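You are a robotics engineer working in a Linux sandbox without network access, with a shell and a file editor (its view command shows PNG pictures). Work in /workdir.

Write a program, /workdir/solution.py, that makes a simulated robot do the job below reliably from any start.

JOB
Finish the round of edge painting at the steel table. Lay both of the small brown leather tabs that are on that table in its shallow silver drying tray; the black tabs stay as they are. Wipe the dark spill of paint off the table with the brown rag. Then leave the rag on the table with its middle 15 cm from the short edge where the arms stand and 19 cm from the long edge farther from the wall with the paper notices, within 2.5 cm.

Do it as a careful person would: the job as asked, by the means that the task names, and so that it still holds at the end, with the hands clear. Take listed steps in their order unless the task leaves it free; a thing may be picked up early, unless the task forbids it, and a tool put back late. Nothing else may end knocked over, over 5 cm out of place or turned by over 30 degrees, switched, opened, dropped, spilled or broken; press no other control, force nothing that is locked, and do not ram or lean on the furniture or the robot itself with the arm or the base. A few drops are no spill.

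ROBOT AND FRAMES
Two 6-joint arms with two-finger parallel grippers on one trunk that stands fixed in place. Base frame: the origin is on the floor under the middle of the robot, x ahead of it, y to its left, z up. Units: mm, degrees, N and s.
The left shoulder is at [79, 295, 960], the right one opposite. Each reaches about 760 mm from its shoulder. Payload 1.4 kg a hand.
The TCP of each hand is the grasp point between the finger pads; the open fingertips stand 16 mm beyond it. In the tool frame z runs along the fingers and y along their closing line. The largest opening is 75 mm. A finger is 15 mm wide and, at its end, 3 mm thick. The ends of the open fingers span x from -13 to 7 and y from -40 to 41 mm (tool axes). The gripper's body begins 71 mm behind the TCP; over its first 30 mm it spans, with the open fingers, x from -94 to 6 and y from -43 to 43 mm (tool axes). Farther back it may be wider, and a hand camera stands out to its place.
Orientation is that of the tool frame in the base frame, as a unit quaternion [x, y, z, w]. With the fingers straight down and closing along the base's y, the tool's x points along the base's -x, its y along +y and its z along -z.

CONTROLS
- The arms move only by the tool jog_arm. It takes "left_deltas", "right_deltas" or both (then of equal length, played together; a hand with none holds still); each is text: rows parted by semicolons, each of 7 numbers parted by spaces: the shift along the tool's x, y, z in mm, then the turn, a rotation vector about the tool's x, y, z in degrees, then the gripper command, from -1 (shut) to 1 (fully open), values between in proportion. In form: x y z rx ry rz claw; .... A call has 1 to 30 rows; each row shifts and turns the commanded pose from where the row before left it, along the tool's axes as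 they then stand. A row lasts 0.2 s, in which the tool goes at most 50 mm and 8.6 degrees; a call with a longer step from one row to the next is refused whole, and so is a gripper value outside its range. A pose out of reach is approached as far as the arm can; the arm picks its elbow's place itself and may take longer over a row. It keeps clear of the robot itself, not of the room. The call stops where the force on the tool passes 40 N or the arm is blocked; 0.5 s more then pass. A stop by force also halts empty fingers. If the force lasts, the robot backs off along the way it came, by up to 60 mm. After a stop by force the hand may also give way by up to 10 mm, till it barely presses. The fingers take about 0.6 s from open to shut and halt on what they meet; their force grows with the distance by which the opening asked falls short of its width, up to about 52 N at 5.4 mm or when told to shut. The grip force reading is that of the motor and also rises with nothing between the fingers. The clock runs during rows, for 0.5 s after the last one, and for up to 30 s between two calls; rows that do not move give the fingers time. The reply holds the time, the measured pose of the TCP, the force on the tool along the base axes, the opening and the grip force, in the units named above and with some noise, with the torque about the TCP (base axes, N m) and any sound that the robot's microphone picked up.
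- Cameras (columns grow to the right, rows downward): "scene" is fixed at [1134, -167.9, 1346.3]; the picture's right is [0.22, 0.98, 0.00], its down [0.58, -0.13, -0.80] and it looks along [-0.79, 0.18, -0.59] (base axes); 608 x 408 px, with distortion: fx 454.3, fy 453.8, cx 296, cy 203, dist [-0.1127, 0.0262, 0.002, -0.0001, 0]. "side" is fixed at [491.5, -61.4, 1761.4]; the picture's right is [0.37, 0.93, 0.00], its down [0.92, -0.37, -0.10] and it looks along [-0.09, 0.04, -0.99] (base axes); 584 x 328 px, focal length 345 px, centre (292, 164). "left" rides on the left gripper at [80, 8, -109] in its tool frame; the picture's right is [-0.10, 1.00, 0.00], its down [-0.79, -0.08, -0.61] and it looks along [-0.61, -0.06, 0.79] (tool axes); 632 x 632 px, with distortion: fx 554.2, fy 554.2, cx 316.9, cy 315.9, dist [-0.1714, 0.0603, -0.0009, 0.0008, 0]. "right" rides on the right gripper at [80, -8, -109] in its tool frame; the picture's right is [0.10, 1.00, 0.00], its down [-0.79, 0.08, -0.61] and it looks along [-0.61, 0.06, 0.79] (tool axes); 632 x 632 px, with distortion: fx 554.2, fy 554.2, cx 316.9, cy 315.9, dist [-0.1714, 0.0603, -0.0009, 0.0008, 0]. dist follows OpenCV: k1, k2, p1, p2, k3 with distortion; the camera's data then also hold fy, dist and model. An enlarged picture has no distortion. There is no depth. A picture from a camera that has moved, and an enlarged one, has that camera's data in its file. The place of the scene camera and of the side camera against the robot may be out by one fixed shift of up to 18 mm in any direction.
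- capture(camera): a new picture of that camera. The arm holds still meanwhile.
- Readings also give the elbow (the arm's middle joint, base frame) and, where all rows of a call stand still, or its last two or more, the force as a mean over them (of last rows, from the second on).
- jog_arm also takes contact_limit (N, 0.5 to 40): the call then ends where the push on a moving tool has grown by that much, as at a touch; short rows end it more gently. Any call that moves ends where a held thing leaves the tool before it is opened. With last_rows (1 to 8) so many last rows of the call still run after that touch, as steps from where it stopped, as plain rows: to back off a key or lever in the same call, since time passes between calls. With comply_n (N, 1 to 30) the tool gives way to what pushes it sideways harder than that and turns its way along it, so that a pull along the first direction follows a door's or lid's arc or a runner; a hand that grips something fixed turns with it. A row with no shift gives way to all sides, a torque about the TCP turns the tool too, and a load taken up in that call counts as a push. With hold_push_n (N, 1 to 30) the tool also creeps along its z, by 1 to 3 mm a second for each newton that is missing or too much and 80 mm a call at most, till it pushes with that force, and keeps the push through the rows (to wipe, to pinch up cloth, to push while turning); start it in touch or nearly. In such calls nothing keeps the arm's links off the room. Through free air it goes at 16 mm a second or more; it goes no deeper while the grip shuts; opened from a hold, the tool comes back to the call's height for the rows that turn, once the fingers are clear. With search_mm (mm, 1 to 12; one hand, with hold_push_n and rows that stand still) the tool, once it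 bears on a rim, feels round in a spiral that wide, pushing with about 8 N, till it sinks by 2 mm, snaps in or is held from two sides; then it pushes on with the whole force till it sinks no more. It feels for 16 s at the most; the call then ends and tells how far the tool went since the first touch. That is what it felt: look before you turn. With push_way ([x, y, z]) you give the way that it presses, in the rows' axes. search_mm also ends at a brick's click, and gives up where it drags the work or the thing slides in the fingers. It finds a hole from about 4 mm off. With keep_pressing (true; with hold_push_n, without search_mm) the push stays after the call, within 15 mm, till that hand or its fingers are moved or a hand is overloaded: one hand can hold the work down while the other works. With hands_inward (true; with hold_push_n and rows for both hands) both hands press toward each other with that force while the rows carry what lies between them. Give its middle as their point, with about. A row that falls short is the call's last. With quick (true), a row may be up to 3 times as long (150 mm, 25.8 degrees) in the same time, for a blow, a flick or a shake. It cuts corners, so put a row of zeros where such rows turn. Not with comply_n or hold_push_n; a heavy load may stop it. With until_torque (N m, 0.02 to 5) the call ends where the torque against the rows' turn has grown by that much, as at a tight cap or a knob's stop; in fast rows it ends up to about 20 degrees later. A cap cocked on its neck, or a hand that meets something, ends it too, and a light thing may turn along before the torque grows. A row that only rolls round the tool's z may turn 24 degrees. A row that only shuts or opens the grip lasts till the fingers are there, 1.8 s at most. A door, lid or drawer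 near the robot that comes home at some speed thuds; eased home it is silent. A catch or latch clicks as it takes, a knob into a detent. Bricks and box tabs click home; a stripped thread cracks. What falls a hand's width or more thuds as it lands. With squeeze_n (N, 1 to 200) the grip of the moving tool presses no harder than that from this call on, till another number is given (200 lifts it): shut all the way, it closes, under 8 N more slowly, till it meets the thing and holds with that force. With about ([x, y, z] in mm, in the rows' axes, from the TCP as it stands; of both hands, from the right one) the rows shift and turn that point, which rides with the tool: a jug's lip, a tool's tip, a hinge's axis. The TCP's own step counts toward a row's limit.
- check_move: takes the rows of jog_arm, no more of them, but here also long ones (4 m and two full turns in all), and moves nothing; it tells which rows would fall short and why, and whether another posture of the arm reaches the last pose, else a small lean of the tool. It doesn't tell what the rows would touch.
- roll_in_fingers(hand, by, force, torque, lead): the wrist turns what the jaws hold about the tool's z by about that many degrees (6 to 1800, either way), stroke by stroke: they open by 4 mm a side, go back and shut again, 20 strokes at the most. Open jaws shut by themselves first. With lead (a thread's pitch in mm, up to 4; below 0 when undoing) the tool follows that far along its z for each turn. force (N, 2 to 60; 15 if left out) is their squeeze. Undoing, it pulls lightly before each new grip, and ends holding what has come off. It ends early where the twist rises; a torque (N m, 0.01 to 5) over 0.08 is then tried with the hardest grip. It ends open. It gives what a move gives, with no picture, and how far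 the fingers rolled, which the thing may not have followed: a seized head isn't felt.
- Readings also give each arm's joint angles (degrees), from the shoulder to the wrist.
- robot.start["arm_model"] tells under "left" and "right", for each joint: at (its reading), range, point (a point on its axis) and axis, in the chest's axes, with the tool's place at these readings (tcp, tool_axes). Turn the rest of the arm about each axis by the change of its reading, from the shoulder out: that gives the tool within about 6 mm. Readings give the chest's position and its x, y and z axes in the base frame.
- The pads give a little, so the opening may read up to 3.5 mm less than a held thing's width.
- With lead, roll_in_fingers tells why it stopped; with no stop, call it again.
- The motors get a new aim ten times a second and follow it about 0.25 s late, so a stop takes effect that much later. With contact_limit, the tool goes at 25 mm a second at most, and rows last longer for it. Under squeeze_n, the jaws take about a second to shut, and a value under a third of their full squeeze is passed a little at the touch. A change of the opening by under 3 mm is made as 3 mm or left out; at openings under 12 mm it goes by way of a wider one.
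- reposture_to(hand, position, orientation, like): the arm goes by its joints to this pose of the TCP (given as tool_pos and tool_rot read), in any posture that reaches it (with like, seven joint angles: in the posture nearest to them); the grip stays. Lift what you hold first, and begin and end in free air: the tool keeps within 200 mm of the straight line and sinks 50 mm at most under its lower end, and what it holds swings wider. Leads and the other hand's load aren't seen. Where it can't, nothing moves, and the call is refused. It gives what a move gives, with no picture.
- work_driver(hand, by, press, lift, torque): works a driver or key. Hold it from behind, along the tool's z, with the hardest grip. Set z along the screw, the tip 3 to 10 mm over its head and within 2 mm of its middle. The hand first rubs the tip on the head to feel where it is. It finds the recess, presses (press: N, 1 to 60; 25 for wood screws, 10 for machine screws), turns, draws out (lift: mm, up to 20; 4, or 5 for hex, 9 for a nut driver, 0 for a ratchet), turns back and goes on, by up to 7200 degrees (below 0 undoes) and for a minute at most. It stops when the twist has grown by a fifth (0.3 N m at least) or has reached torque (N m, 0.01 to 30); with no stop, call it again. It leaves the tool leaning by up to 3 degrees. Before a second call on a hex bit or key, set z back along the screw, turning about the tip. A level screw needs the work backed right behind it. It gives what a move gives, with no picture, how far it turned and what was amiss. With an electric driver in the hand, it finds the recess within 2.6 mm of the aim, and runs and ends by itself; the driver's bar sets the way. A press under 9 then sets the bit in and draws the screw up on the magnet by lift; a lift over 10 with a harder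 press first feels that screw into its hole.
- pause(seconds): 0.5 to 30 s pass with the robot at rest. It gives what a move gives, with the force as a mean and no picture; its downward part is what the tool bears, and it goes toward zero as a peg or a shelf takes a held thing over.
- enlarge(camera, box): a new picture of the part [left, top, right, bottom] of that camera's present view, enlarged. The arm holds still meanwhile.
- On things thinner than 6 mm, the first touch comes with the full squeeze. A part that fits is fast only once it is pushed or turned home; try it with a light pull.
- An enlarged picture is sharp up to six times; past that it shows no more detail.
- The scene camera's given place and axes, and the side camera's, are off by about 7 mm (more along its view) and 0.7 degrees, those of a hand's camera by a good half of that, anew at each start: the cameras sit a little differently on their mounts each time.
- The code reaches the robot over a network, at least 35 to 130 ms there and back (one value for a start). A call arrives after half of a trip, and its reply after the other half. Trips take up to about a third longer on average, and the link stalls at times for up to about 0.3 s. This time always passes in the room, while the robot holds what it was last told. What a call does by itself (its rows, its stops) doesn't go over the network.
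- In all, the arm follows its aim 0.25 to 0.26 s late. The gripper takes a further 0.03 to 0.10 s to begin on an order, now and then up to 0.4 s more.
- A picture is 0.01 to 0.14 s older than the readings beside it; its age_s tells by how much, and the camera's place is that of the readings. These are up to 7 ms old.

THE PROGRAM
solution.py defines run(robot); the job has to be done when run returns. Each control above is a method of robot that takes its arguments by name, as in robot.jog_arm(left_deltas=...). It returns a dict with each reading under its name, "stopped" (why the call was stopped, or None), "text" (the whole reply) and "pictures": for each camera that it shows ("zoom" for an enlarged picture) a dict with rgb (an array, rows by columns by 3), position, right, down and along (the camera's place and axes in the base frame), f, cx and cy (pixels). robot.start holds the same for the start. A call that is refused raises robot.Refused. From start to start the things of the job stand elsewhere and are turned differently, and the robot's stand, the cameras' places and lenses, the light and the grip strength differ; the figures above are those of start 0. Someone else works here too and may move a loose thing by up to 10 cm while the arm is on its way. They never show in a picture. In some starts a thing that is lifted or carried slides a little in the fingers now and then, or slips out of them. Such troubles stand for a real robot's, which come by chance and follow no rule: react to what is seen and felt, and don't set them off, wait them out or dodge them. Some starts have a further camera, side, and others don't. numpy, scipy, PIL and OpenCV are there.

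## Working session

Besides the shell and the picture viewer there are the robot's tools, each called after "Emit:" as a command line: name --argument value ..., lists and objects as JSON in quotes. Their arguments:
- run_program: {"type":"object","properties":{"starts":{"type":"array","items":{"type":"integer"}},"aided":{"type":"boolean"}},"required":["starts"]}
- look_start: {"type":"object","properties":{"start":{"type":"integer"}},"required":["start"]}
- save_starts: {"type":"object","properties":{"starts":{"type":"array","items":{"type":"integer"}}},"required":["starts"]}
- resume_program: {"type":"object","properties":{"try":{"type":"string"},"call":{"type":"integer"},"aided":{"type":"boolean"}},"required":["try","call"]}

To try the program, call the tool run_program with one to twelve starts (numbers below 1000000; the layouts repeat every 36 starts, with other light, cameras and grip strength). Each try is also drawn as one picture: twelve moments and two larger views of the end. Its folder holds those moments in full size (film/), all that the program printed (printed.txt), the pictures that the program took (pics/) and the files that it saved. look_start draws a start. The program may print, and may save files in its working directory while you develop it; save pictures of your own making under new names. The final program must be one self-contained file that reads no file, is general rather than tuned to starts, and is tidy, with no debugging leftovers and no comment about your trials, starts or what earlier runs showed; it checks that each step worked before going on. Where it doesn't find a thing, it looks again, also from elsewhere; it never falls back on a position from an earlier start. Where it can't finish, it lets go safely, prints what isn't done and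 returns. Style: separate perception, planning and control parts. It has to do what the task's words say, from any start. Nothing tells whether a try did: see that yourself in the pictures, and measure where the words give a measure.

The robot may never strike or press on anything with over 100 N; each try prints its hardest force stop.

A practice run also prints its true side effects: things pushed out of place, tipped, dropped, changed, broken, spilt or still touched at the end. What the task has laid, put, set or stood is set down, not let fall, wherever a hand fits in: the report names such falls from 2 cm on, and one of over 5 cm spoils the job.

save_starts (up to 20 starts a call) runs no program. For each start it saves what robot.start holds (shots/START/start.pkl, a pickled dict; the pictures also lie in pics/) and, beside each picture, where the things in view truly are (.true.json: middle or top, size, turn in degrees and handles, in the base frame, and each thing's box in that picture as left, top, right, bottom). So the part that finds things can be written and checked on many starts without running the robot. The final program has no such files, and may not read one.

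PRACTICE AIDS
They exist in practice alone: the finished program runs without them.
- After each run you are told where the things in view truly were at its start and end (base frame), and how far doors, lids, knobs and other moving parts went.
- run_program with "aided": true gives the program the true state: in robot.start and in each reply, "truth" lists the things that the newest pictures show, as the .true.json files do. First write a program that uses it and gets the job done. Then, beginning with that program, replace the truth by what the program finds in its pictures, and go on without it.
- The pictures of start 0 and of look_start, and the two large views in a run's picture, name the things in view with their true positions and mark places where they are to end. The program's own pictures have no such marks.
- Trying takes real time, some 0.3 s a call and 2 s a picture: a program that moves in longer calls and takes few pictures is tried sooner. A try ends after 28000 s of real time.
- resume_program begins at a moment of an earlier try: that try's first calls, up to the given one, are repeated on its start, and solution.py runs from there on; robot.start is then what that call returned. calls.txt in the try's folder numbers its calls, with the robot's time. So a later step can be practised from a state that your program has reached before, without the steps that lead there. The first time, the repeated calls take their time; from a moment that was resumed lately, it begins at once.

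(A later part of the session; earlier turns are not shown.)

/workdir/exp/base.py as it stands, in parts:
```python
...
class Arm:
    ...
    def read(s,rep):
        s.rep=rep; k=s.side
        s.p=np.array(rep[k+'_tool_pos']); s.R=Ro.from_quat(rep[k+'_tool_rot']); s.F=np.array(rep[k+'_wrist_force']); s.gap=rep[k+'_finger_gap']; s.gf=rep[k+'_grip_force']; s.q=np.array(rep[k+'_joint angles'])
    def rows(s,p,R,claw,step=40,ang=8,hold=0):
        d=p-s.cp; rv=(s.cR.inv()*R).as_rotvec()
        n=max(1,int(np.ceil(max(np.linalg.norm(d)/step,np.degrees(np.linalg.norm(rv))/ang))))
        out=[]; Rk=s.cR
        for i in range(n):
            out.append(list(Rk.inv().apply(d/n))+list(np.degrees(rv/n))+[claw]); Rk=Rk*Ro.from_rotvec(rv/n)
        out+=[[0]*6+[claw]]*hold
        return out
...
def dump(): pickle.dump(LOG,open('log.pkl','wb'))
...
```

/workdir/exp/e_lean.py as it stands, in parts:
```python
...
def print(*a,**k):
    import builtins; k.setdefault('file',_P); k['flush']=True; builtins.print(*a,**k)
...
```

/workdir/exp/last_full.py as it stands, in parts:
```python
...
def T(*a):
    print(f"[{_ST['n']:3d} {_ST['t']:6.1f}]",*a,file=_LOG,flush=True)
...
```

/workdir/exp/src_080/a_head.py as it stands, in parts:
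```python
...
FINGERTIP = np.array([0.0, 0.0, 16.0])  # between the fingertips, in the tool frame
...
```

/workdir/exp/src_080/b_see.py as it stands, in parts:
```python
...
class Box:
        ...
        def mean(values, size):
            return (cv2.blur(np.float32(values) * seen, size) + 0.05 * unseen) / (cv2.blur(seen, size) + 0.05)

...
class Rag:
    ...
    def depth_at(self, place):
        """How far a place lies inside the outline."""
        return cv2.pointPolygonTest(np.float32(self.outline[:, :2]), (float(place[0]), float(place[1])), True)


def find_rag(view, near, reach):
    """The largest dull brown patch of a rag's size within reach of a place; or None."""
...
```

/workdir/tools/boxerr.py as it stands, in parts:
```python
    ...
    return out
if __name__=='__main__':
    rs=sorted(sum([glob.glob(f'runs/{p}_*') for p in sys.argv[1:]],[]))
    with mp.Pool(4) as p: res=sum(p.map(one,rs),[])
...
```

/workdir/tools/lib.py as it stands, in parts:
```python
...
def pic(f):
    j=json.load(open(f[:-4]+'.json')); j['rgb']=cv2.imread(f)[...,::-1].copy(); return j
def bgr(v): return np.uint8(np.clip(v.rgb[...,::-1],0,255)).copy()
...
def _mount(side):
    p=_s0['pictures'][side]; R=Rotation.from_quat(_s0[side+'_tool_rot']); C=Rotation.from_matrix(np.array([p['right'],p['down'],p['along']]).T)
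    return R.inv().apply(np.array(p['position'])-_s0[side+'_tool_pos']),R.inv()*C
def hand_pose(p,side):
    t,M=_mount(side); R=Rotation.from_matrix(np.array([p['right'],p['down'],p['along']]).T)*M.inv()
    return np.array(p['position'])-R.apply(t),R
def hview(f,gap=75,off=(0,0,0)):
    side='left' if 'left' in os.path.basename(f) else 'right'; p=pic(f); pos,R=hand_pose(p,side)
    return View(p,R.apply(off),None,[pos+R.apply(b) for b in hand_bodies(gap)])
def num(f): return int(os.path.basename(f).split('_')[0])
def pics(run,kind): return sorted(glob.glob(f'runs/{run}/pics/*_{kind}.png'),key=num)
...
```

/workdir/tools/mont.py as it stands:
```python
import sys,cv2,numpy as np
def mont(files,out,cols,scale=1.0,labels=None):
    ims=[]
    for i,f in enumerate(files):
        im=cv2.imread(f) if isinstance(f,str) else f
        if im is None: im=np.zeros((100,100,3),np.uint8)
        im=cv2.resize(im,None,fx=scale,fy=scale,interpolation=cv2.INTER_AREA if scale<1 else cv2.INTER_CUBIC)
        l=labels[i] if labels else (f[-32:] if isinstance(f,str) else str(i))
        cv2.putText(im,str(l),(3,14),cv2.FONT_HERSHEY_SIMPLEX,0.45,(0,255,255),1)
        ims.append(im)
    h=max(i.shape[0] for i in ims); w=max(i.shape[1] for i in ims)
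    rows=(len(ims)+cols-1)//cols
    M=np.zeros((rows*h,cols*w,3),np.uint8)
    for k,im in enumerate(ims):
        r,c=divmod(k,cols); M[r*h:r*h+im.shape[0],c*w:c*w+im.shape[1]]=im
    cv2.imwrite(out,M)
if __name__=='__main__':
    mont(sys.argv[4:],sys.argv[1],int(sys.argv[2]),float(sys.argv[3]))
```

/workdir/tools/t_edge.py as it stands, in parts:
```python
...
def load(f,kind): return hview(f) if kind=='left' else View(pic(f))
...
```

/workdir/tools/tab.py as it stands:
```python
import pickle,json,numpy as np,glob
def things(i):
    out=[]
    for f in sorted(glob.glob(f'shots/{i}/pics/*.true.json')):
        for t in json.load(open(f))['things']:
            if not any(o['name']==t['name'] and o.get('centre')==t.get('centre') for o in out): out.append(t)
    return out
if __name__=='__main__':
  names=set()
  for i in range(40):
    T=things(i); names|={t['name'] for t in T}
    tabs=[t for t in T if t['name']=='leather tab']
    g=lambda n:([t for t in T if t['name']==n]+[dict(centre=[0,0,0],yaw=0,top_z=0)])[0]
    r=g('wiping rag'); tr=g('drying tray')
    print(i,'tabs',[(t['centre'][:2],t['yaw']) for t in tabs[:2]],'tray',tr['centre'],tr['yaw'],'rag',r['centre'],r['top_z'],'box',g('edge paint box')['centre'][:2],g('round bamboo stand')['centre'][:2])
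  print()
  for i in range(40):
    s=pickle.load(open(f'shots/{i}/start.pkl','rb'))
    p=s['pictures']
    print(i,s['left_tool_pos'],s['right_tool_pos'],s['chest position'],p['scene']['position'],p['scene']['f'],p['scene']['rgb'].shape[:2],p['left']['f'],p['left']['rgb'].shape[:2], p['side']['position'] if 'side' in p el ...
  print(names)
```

```bash
cd /workdir; sed -n '/^class Rag/,/^class Spill/p' src/b_see.py; python3 - <<'EOF'
exec(open('/workdir/tools/lib.py').read())
run='080_start23499'; ims=[]; last=None
for f in pics(run,'left')[1:16]:
    pos,R=hand_pose(pic(f),'left')
    if last is not None and np.linalg.norm(pos-last)<5: continue
    last=pos; v=hview(f,60 if pos[2]<830 else 75); r=find_rag(v,np.array([436,93,762.]),100)
    print(f[-12:],(pos+R.apply(FINGERTIP)).round(),None if r is None else (r.middle.round(),round(r.area),r.whole,round(r.depth_at(pos+R.apply(FINGERTIP)))),v.cast)
    ims.append(cv2.resize(bgr(v),(400,400)))
cv2.imwrite('view/a.png',np.hstack(ims[2:6]))
EOF
```

```text
class Rag:
    middle: np.ndarray
    outline: np.ndarray
    area: float
    whole: bool         # nothing of it is hidden or cut off

    def depth_at(self, place):
        """How far a place lies inside the outline."""
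        return cv2.pointPolygonTest(np.float32(self.outline[:, :2]), (float(place[0]), float(place[1])), True)


def find_rag(view, near, reach):
    """The largest dull brown patch of a rag's size within reach of a place; or None."""
    step, half = 2.0, reach + 130.0
    plane = level_at([near[0], near[1], TABLE_Z + RAG_HEIGHT])
    in_sight, red, yellow, grey = view.from_above(plane, half, step, view.red, view.yellow, view.grey)
    disc = cv2.getStructuringElement(cv2.MORPH_ELLIPSE, (13, 13))
    mask = np.uint8(in_sight & (red > 0.075) & (red < 0.4) & (grey < 190))
    mask = cv2.morphologyEx(cv2.morphologyEx(mask, cv2.MORPH_CLOSE, np.ones((3, 3), np.uint8)), cv2.MORPH_OPEN, disc)
    rags = []
    for outline in cv2.findContours(mask, cv2.RETR_EXTERNAL, cv2.CHAIN_APPROX_NONE)[0]:
        inside = cv2.drawContours(np.zeros_like(mask), [outline], 0, 1, -1)
        area = inside.sum() * step ** 2
        middle = plane.to_base(np.argwhere(inside).mean(axis=0) * step - half)
        dull = np.median(yellow[inside > 0]) < 0.6 * np.median(red[inside > 0]) < 0.17
        if dull and 4000 < area < 45000 and apart(middle, near) < reach:
            whole = in_sight[cv2.dilate(inside, np.ones((5, 5), np.uint8)) > 0].all()
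            rags.append(Rag(middle, plane.to_base(outline[:, 0, ::-1] * step - half), area, whole))
    return max(rags, key=lambda rag: rag.area, default=None)


def find_table_edge(view, rag, way):
    """The distance from the rag's middle to the first long straight edge at about that bearing; or None."""
    step, half = 1.5, 480.0
    plane = level_at([rag.middle[0], rag.middle[1], TABLE_Z], way)
    in_sight, logs = view.from_above(plane, half, step, np.log(cv2.GaussianBlur(view.grey, (0, 0), 0.8) + 20))
    outline = np.int32((plane.to_own(rag.outline)[:, 1::-1] + half) / step)
    bare = cv2.erode(cv2.fillPoly(np.uint8(in_sight), [outline], 0), np.ones((13, 13), np.uint8)) > 0
    across, along = (np.abs(slope) for slope in np.gradient(cv2.GaussianBlur(logs, (0, 0), sigmaX=5.0, sigmaY=0.8)))
    crest = (across >= np.roll(across, 1, 0)) & (across > np.roll(across, -1, 0))
    out, side = (np.argwhere(bare & crest & (across > 0.008 + 5 * along)) * step - half).T
    ahead = (out > 0) & (np.abs(side) < 260)
    out, side = out[ahead], side[ahead]
    slants = np.radians(np.arange(-7, 7.1, 0.25))
    votes = np.array([np.histogram(out * np.cos(a) + side * np.sin(a), np.arange(0, half, step))[0] for a in slants])
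    length = cv2.blur(np.float32(votes), (2, 1)) * 2 * step
    enough = np.flatnonzero(length.max(axis=0) > 150)
    if not len(enough):
        return None
    return (enough[0] + length[:, enough[0]:enough[0] + 6].max(axis=0).argmax()) * step


def rag_to_edges(view, near):
    """The distances from the rag's middle to the table's edges that this picture tells, by the edge's bearing."""
    rag = find_rag(view, near, 180)
    if rag is None or not rag.whole:
        return {}
    distances = {way: find_table_edge(view, rag, way) for way in RAG_PLACE}
    return {way: distance for way, distance in distances.items() if distance is not None}


@dataclass
class Spill:
320_left.png [393. 200. 931.] (array([427.,  93., 762.]), 14800, np.False_, -53) [-0.14 -0.1 ]
328_left.png [410. 260. 907.] (array([454., 108., 762.]), 9076, np.False_, -115) [-0.14 -0.1 ]
333_left.png [369.  89. 965.] (array([430.,  85., 762.]), 17752, np.True_, 9) [-0.12 -0.1 ]
339_left.png [432.  82. 815.] None [-0.  -0.1]
345_left.png [371.  86. 958.] (array([431.,  84., 762.]), 17844, np.True_, 10) [-0.13 -0.1 ]
350_left.png [435.  79. 815.] None [-0.01 -0.1 ]
357_left.png [369.  84. 956.] (array([431.,  84., 762.]), 17848, np.True_, 9) [-0.12 -0.1 ]
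```

View /workdir/view/a.png

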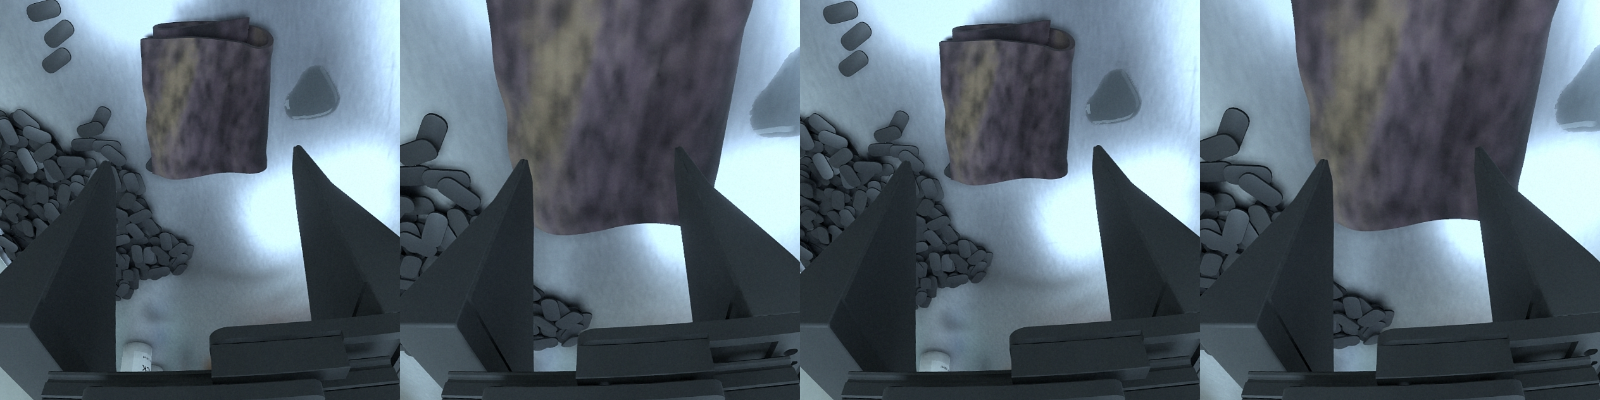

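```bash
cd /workdir; cat > tools/casts.py <<'EOF'
exec(open('/workdir/tools/lib.py').read())
import multiprocessing as mp
def tints(f):
    rgb=cv2.imread(f)[...,::-1].astype(np.float32); logs=np.log(cv2.GaussianBlur(rgb,(0,0),1.0)+4)
    return (logs[...,:2]-logs[...,1:])[::3,::3],rgb.mean(2)[::3,::3]
def old(t,g):
    n=(g>40)&(g<230)&(np.abs(t).max(2)<0.15); return np.median(t[n],0) if n.any() else np.zeros(2)
def new(t,g):
    t=t[(g>40)&(g<230)]; c=np.median(t,0)
    for w in(0.15,0.1,0.06): c=np.median(t[np.abs(t-c).max(1)<w],0)
    return c
def one(r):
    out=[]
    for cam in('left','right','scene','side'):
        fs=pics(r[5:],cam); rows=[]; last=None
        for f in fs:
            z=json.load(open(f[:-4]+'.json'))['position']
            if cam in('left','right') and last is not None and np.linalg.norm(np.subtract(z,last))<5: continue
            last=z; t,g=tints(f); rows.append([num(f),z[2],*old(t,g),*new(t,g)])
        if rows: out.append((r[5:],cam,np.array(rows)))
    return out
if __name__=='__main__':
    rs=sorted(sum([glob.glob(f'runs/{p}_*') for p in sys.argv[1:]],[]))
    with mp.Pool(4) as p: res=sum(p.map(one,rs),[])
    pickle.dump(res,open('view/casts.pkl','wb'))
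EOF
ls -d runs/*_start* | sed 's/runs\///; s/_.*//' | uniq -c | awk '$1>=10{printf "%s ",$2}'; echo; nproc; time python3 tools/casts.py 0{55..67} 076 080
python3 - <<'EOF'
import pickle,numpy as np
np.set_printoptions(precision=3,suppress=True,linewidth=200)
res=pickle.load(open('/workdir/view/casts.pkl','rb'))
for cam in('left','right','scene','side'):
    R=[a for r,c,a in res if c==cam and len(a)>2]
    med=np.array([np.median(a[:,4:6],0) for a in R]); print(cam,len(R),'cast range',med.min(0),med.max(0),'sd',med.std(0))
    for name,sl in(('old',slice(2,4)),('new',slice(4,6))):
        d=np.vstack([a[:,sl]-m for a,m in zip(R,med)]); print('  ',name,'pct',np.percentile(d,[0,1,10,50,90,99,100],axis=0).T.tolist().__repr__().replace(' ','')[:0],np.percentile(d,[0,1,10,50,90,99,100],axis=0).T.ravel())
        d=np.array([a[0,sl]-m for a,m in zip(R,med)]); print('     first',np.percentile(d,[0,10,50,90,100],axis=0).T.ravel())
EOF
```

```text
036 037 049 051 055 056 062 063 066 067 076 080 
2
left 118 cast range [-0.16  -0.108] [0.107 0.071] sd [0.031 0.024]
   old pct  [-0.005 -0.004 -0.002  0.     0.002  0.039  0.156 -0.027 -0.021 -0.01   0.     0.011  0.02   0.025]
     first [-0.004 -0.003 -0.     0.001  0.022 -0.017 -0.011 -0.004  0.002  0.013]
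   new pct  [-0.005 -0.004 -0.002  0.     0.002  0.003  0.005 -0.029 -0.022 -0.01   0.     0.012  0.021  0.026]
     first [-0.004 -0.003 -0.     0.001  0.001 -0.019 -0.011 -0.004  0.002  0.008]
right 138 cast range [-0.044 -0.048] [0.072 0.053] sd [0.023 0.021]
   old pct  [-0.009 -0.004 -0.002  0.     0.002  0.004  0.01  -0.053 -0.037 -0.026  0.001  0.015  0.029  0.04 ]
     first [-0.006 -0.003 -0.001  0.001  0.002 -0.021 -0.012 -0.003  0.004  0.023]
   new pct  [-0.01  -0.005 -0.002  0.     0.002  0.003  0.008 -0.057 -0.041 -0.029  0.     0.015  0.03   0.044]
     first [-0.006 -0.003 -0.001  0.001  0.003 -0.019 -0.012 -0.004  0.005  0.028]
scene 138 cast range [-0.093 -0.118] [0.085 0.061] sd [0.032 0.035]
   old pct  [-0.001 -0.001  0.     0.004  0.007  0.01   0.011 -0.027 -0.021 -0.002  0.008  0.015  0.021  0.027]
     first [-0.001  0.     0.004  0.007  0.01  -0.026 -0.004  0.008  0.015  0.021]
   new pct  [-0.002 -0.001 -0.001  0.     0.     0.001  0.003 -0.027 -0.019 -0.002  0.     0.002  0.013  0.037]
     first [-0.001 -0.     0.     0.001  0.003 -0.025 -0.005 -0.     0.001  0.003]
side 113 cast range [-0.054 -0.105] [0.129 0.041] sd [0.03  0.028]
   old pct  [-0.001 -0.001  0.     0.002  0.003  0.004  0.005 -0.002 -0.     0.002  0.004  0.008  0.011  0.012]
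     first [-0.001  0.     0.002  0.003  0.005 -0.001  0.002  0.005  0.007  0.01 ]
   new pct  [-0.002 -0.001 -0.     0.     0.     0.001  0.002 -0.005 -0.004 -0.001  0.     0.001  0.005  0.008]
     first [-0.002 -0.001  0.     0.001  0.002 -0.005 -0.003  0.     0.003  0.008]
real	2m10.337s
user	4m1.811s
sys	0m5.735s
```

```bash
cd /workdir && ls && grep -n "tint" src/*.py | head -40 && sed -n 1,120p src/b_see.py
```

```text
__pycache__
build.sh
exp
pics
runs
shots
solution.py
src
start0
tools
view
src/b_see.py:37:        tint = logs[..., :2] - logs[..., 1:]
src/b_see.py:40:            neutral = (self.grey > 40) & (self.grey < 230) & (np.abs(tint).max(axis=2) < 0.15)
src/b_see.py:41:            cast = np.median(tint[neutral], axis=0) if neutral.any() else np.zeros(2)
src/b_see.py:43:        self.red, self.yellow = np.float32(np.moveaxis(tint - cast, 2, 0))
# ---------------------------------------------------------------- perception

@dataclass
class Flat:
    """A flat thing: the middle of its top, and its axes (x lengthwise, z out of the top)."""
    middle: np.ndarray
    axes: Rotation

    @property
    def normal(self):
        return self.axes.apply(UP)

    def to_base(self, points):
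        points = np.asarray(points, float)
        return self.middle + points @ self.axes.as_matrix().T[:points.shape[-1]]

    def to_own(self, points):
        return (np.asarray(points, float) - self.middle) @ self.axes.as_matrix()


def level_at(middle, yaw=0.0):
    return Flat(np.asarray(middle, float), turn(UP, yaw))


class View:
    """A picture with the camera that took it."""

    def __init__(self, picture, offset=0.0, cast=None, hidden=()):
        self.rgb = picture["rgb"].astype(np.float32)
        self.origin = np.asarray(picture["position"], float) + offset
        self.axes = np.array([picture["right"], picture["down"], picture["along"]], float)
        self.focal = np.array([picture["f"], picture.get("fy", picture["f"])], float)
        self.centre = np.array([picture["cx"], picture["cy"]], float)
        self.dist = np.asarray(picture.get("dist", np.zeros(5)), float)
        self.size = np.array(self.rgb.shape[1::-1])
        logs = np.log(cv2.GaussianBlur(self.rgb, (0, 0), 1.0) + 4)
        tint = logs[..., :2] - logs[..., 1:]
        self.grey = self.rgb.mean(axis=2)
        if cast is None:
            neutral = (self.grey > 40) & (self.grey < 230) & (np.abs(tint).max(axis=2) < 0.15)
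            cast = np.median(tint[neutral], axis=0) if neutral.any() else np.zeros(2)
        self.cast = cast
        self.red, self.yellow = np.float32(np.moveaxis(tint - cast, 2, 0))
        self.free = np.ones(self.grey.shape, np.uint8)
        for body in hidden:
            cv2.fillConvexPoly(self.free, cv2.convexHull(np.int32(self.project(body))), 0)

    def project(self, points):
        seen = (np.asarray(points, float) - self.origin) @ self.axes.T
        depth = np.maximum(seen[..., 2], 1e-3)
        x, y = seen[..., 0] / depth, seen[..., 1] / depth
        k1, k2, p1, p2, k3 = self.dist
        r2 = np.minimum(x * x + y * y, 1.2)
        gain = 1 + r2 * (k1 + r2 * (k2 + r2 * k3))
        bent = np.stack([x * gain + 2 * p1 * x * y + p2 * (r2 + 2 * x * x),
                         y * gain + p1 * (r2 + 2 * y * y) + 2 * p2 * x * y], axis=-1)
        return np.clip(bent * self.focal + self.centre, -5000, 5000)

    def rays(self, pixels):
        bent = (np.asarray(pixels, float).reshape(-1, 1, 2) - self.centre) / self.focal
        flat = cv2.undistortPoints(bent, np.eye(3), self.dist).reshape(-1, 2)
        return np.c_[flat, np.ones(len(flat))] @ self.axes

    def on_level(self, pixels, z):
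        rays = self.rays(pixels)
        return self.origin + rays * (z - self.origin[2]) / np.minimum(rays[:, 2:], -1e-3)

    def from_above(self, plane, half, step, *layers):
        """A square of the plane, rows along its x, columns along its y: what is in sight, then the layers."""
        ticks = np.arange(-half, half + step / 2, step)
        pixels = np.float32(self.project(plane.to_base(np.stack(np.meshgrid(ticks, ticks, indexing="ij"), -1))))
        in_sight = cv2.remap(self.free, pixels, None, cv2.INTER_NEAREST)
        maps = [cv2.remap(layer, pixels, None, cv2.INTER_LINEAR, borderMode=cv2.BORDER_REPLICATE)
                for layer in layers]
        return (cv2.erode(in_sight, np.ones((5, 5), np.uint8)) > 0, *maps)

    def box_round(self, point, radius):
        """The square of the picture that holds a ball round the point."""
        half = np.clip(radius * self.focal[0] / np.linalg.norm(point - self.origin),
                       self.size[0] / 12, self.size.min() / 2)
        middle = np.clip(self.project(point), half, self.size - half)
        return [int(v) for v in (*(middle - half), *(middle + half))]


def drift_between(before, after):
    """By how many pixels the picture of a hand's camera has shifted, in its part that the fingers leave free."""
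    strips = [view.grey[:view.size[1] // 3].copy() for view in (before, after)]
    return np.hypot(*cv2.phaseCorrelate(*strips, cv2.createHanningWindow(strips[0].shape[::-1], cv2.CV_32F))[0])


def hand_bodies(gap):
    """Corners of the fingers' blades and heels and of the gripper's body, in the tool frame."""
    blade = [[7, -1, 17], [7, 5, 17], [-8, -1, 17], [-14, -1, 8], [7, 10, -10],
             [0, 30, -55], [0, 30, -75], [-50, 22, -34], [-50, -1, -34], [0, -1, -75]]
    heel = [[x, y, z] for x, z in ((0, -55), (-55, -38), (-94, -51), (-94, -70)) for y in (0, 27)]
    body = [[x, y, z] for x in (8, -94) for y in (-75, 75) for z in (-62, -90)]
    fingers = [(np.array(part) + [0, gap / 2, 0]) * [1, side, 1] for part in (blade, heel) for side in (1, -1)]
    return fingers + [np.array(body)]


def finger_edges(view, pos, rot, gap):
    """Points along both fingertips' outlines, the way out of them in the picture, and how much each point counts."""
    edges = []
    for side in (-1, 1):
        corners = pos + rot.apply((FINGER_OUTLINE + [0, gap / 2, 0]) * [1, side, 1])
        run = np.r_[0, np.cumsum(np.linalg.norm(np.diff(view.project(corners), axis=0), axis=1))]
        ticks = np.linspace(0, run[-1], 64)
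        points = np.array([np.interp(ticks, run, values) for values in corners.T]).T
        out = side * np.gradient(view.project(points), axis=0)[:, ::-1] * [1, -1]
        weight = 1.0 + 3.0 * (np.abs(ticks - run[3]) < 7)
        edges.append((points, out / np.linalg.norm(out, axis=1, keepdims=True), weight / weight.sum()))
    return edges


def measure_camera_offset(view, pos, rot, gap):
    """How far a hand's camera sits from its given place (tool axes), told by the dark fingertips; or None."""
    logs = np.log(cv2.GaussianBlur(view.rgb.max(axis=2), (0, 0), 0.8) + 10)
    to_tips = pos + rot.apply(FINGERTIP) - view.origin
    axes = np.array([view.axes[0], view.axes[1], 4 * to_tips / np.linalg.norm(to_tips)])
    offset = np.zeros(3)
```

```bash
cd /workdir && cat build.sh && cat tools/lib.py && cat tools/casts.py && cat tools/wiped.py && wc -l src/*.py solution.py
```

```text
#!/bin/sh
cd /workdir && cat src/*.py $@ > solution.py && python3 -m py_compile solution.py && wc -l solution.py
import sys,glob,json,pickle,os; sys.path.insert(0,'/workdir/tools')
from mont import mont
exec(''.join(open(f).read() for f in sorted(glob.glob('/workdir/src/*.py'))))
np.set_printoptions(precision=2,suppress=True,linewidth=200)
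def pic(f):
    j=json.load(open(f[:-4]+'.json')); j['rgb']=cv2.imread(f)[...,::-1].copy(); return j
def bgr(v): return np.uint8(np.clip(v.rgb[...,::-1],0,255)).copy()
def start(i): return pickle.load(open(f'/workdir/shots/{i}/start.pkl','rb'))
from tab import things

_s0=start(0)
def _mount(side):
    p=_s0['pictures'][side]; R=Rotation.from_quat(_s0[side+'_tool_rot']); C=Rotation.from_matrix(np.array([p['right'],p['down'],p['along']]).T)
    return R.inv().apply(np.array(p['position'])-_s0[side+'_tool_pos']),R.inv()*C
def hand_pose(p,side):
    t,M=_mount(side); R=Rotation.from_matrix(np.array([p['right'],p['down'],p['along']]).T)*M.inv()
    return np.array(p['position'])-R.apply(t),R
def hview(f,gap=75,off=(0,0,0)):
    side='left' if 'left' in os.path.basename(f) else 'right'; p=pic(f); pos,R=hand_pose(p,side)
    return View(p,R.apply(off),None,[pos+R.apply(b) for b in hand_bodies(gap)])
def num(f): return int(os.path.basename(f).split('_')[0])
def pics(run,kind): return sorted(glob.glob(f'runs/{run}/pics/*_{kind}.png'),key=num)
def tabletop(i):
    t=[t for t in things(i) if t['name']=='drying tray'][0]; return np.array(t['centre'])-[600,-245,758]
exec(open('/workdir/tools/lib.py').read())
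import multiprocessing as mp
def tints(f):
    rgb=cv2.imread(f)[...,::-1].astype(np.float32); logs=np.log(cv2.GaussianBlur(rgb,(0,0),1.0)+4)
    return (logs[...,:2]-logs[...,1:])[::3,::3],rgb.mean(2)[::3,::3]
def old(t,g):
    n=(g>40)&(g<230)&(np.abs(t).max(2)<0.15); return np.median(t[n],0) if n.any() else np.zeros(2)
def new(t,g):
    t=t[(g>40)&(g<230)]; c=np.median(t,0)
    for w in(0.15,0.1,0.06): c=np.median(t[np.abs(t-c).max(1)<w],0)
    return c
def one(r):
    out=[]
    for cam in('left','right','scene','side'):
        fs=pics(r[5:],cam); rows=[]; last=None
        for f in fs:
            z=json.load(open(f[:-4]+'.json'))['position']
            if cam in('left','right') and last is not None and np.linalg.norm(np.subtract(z,last))<5: continue
            last=z; t,g=tints(f); rows.append([num(f),z[2],*old(t,g),*new(t,g)])
        if rows: out.append((r[5:],cam,np.array(rows)))
    return out
if __name__=='__main__':
    rs=sorted(sum([glob.glob(f'runs/{p}_*') for p in sys.argv[1:]],[]))
    with mp.Pool(4) as p: res=sum(p.map(one,rs),[])
    pickle.dump(res,open('view/casts.pkl','wb'))
exec(open('tools/lib.py').read())
import re
cols=[]
for pre in sys.argv[1:]:
  for r in sorted(glob.glob(f'runs/{pre}_*')):
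    n=int(r.split('start')[1])%36; c=np.array([446,250,750.])+tabletop(n)
    fs=pics(r[5:],'left')[1:]
    P=[np.array(json.load(open(f[:-4]+'.json'))['position']) for f in fs]
    fs=[f for k,f in enumerate(fs) if k==len(fs)-1 or np.linalg.norm(P[k+1]-P[k])>10]
    gaps=[k for k in range(1,len(fs)) if num(fs[k])-num(fs[k-1])>35]
    k=gaps[0]; col=[]
    for f in(fs[1],fs[k],fs[k+1]):
        v=hview(f); _,g=v.from_above(level_at(c),66,1.0,v.rgb); col.append(np.uint8(np.clip(g[::-1,::-1,::-1],0,255)).copy())
    cv2.putText(col[0],r[5:].replace('_start',' '),(2,12),0,0.45,(0,0,255),1); cols.append(np.vstack(col))
while len(cols)%12: cols.append(cols[0]*0)
cv2.imwrite('view/wiped.png',np.vstack([np.hstack(cols[i:i+12]) for i in range(0,len(cols),12)]))
    63 src/a_head.py
   497 src/b_see.py
   173 src/c_plan.py
   268 src/d_arm.py
   363 src/e_job.py
  1364 solution.py
  2728 total
```

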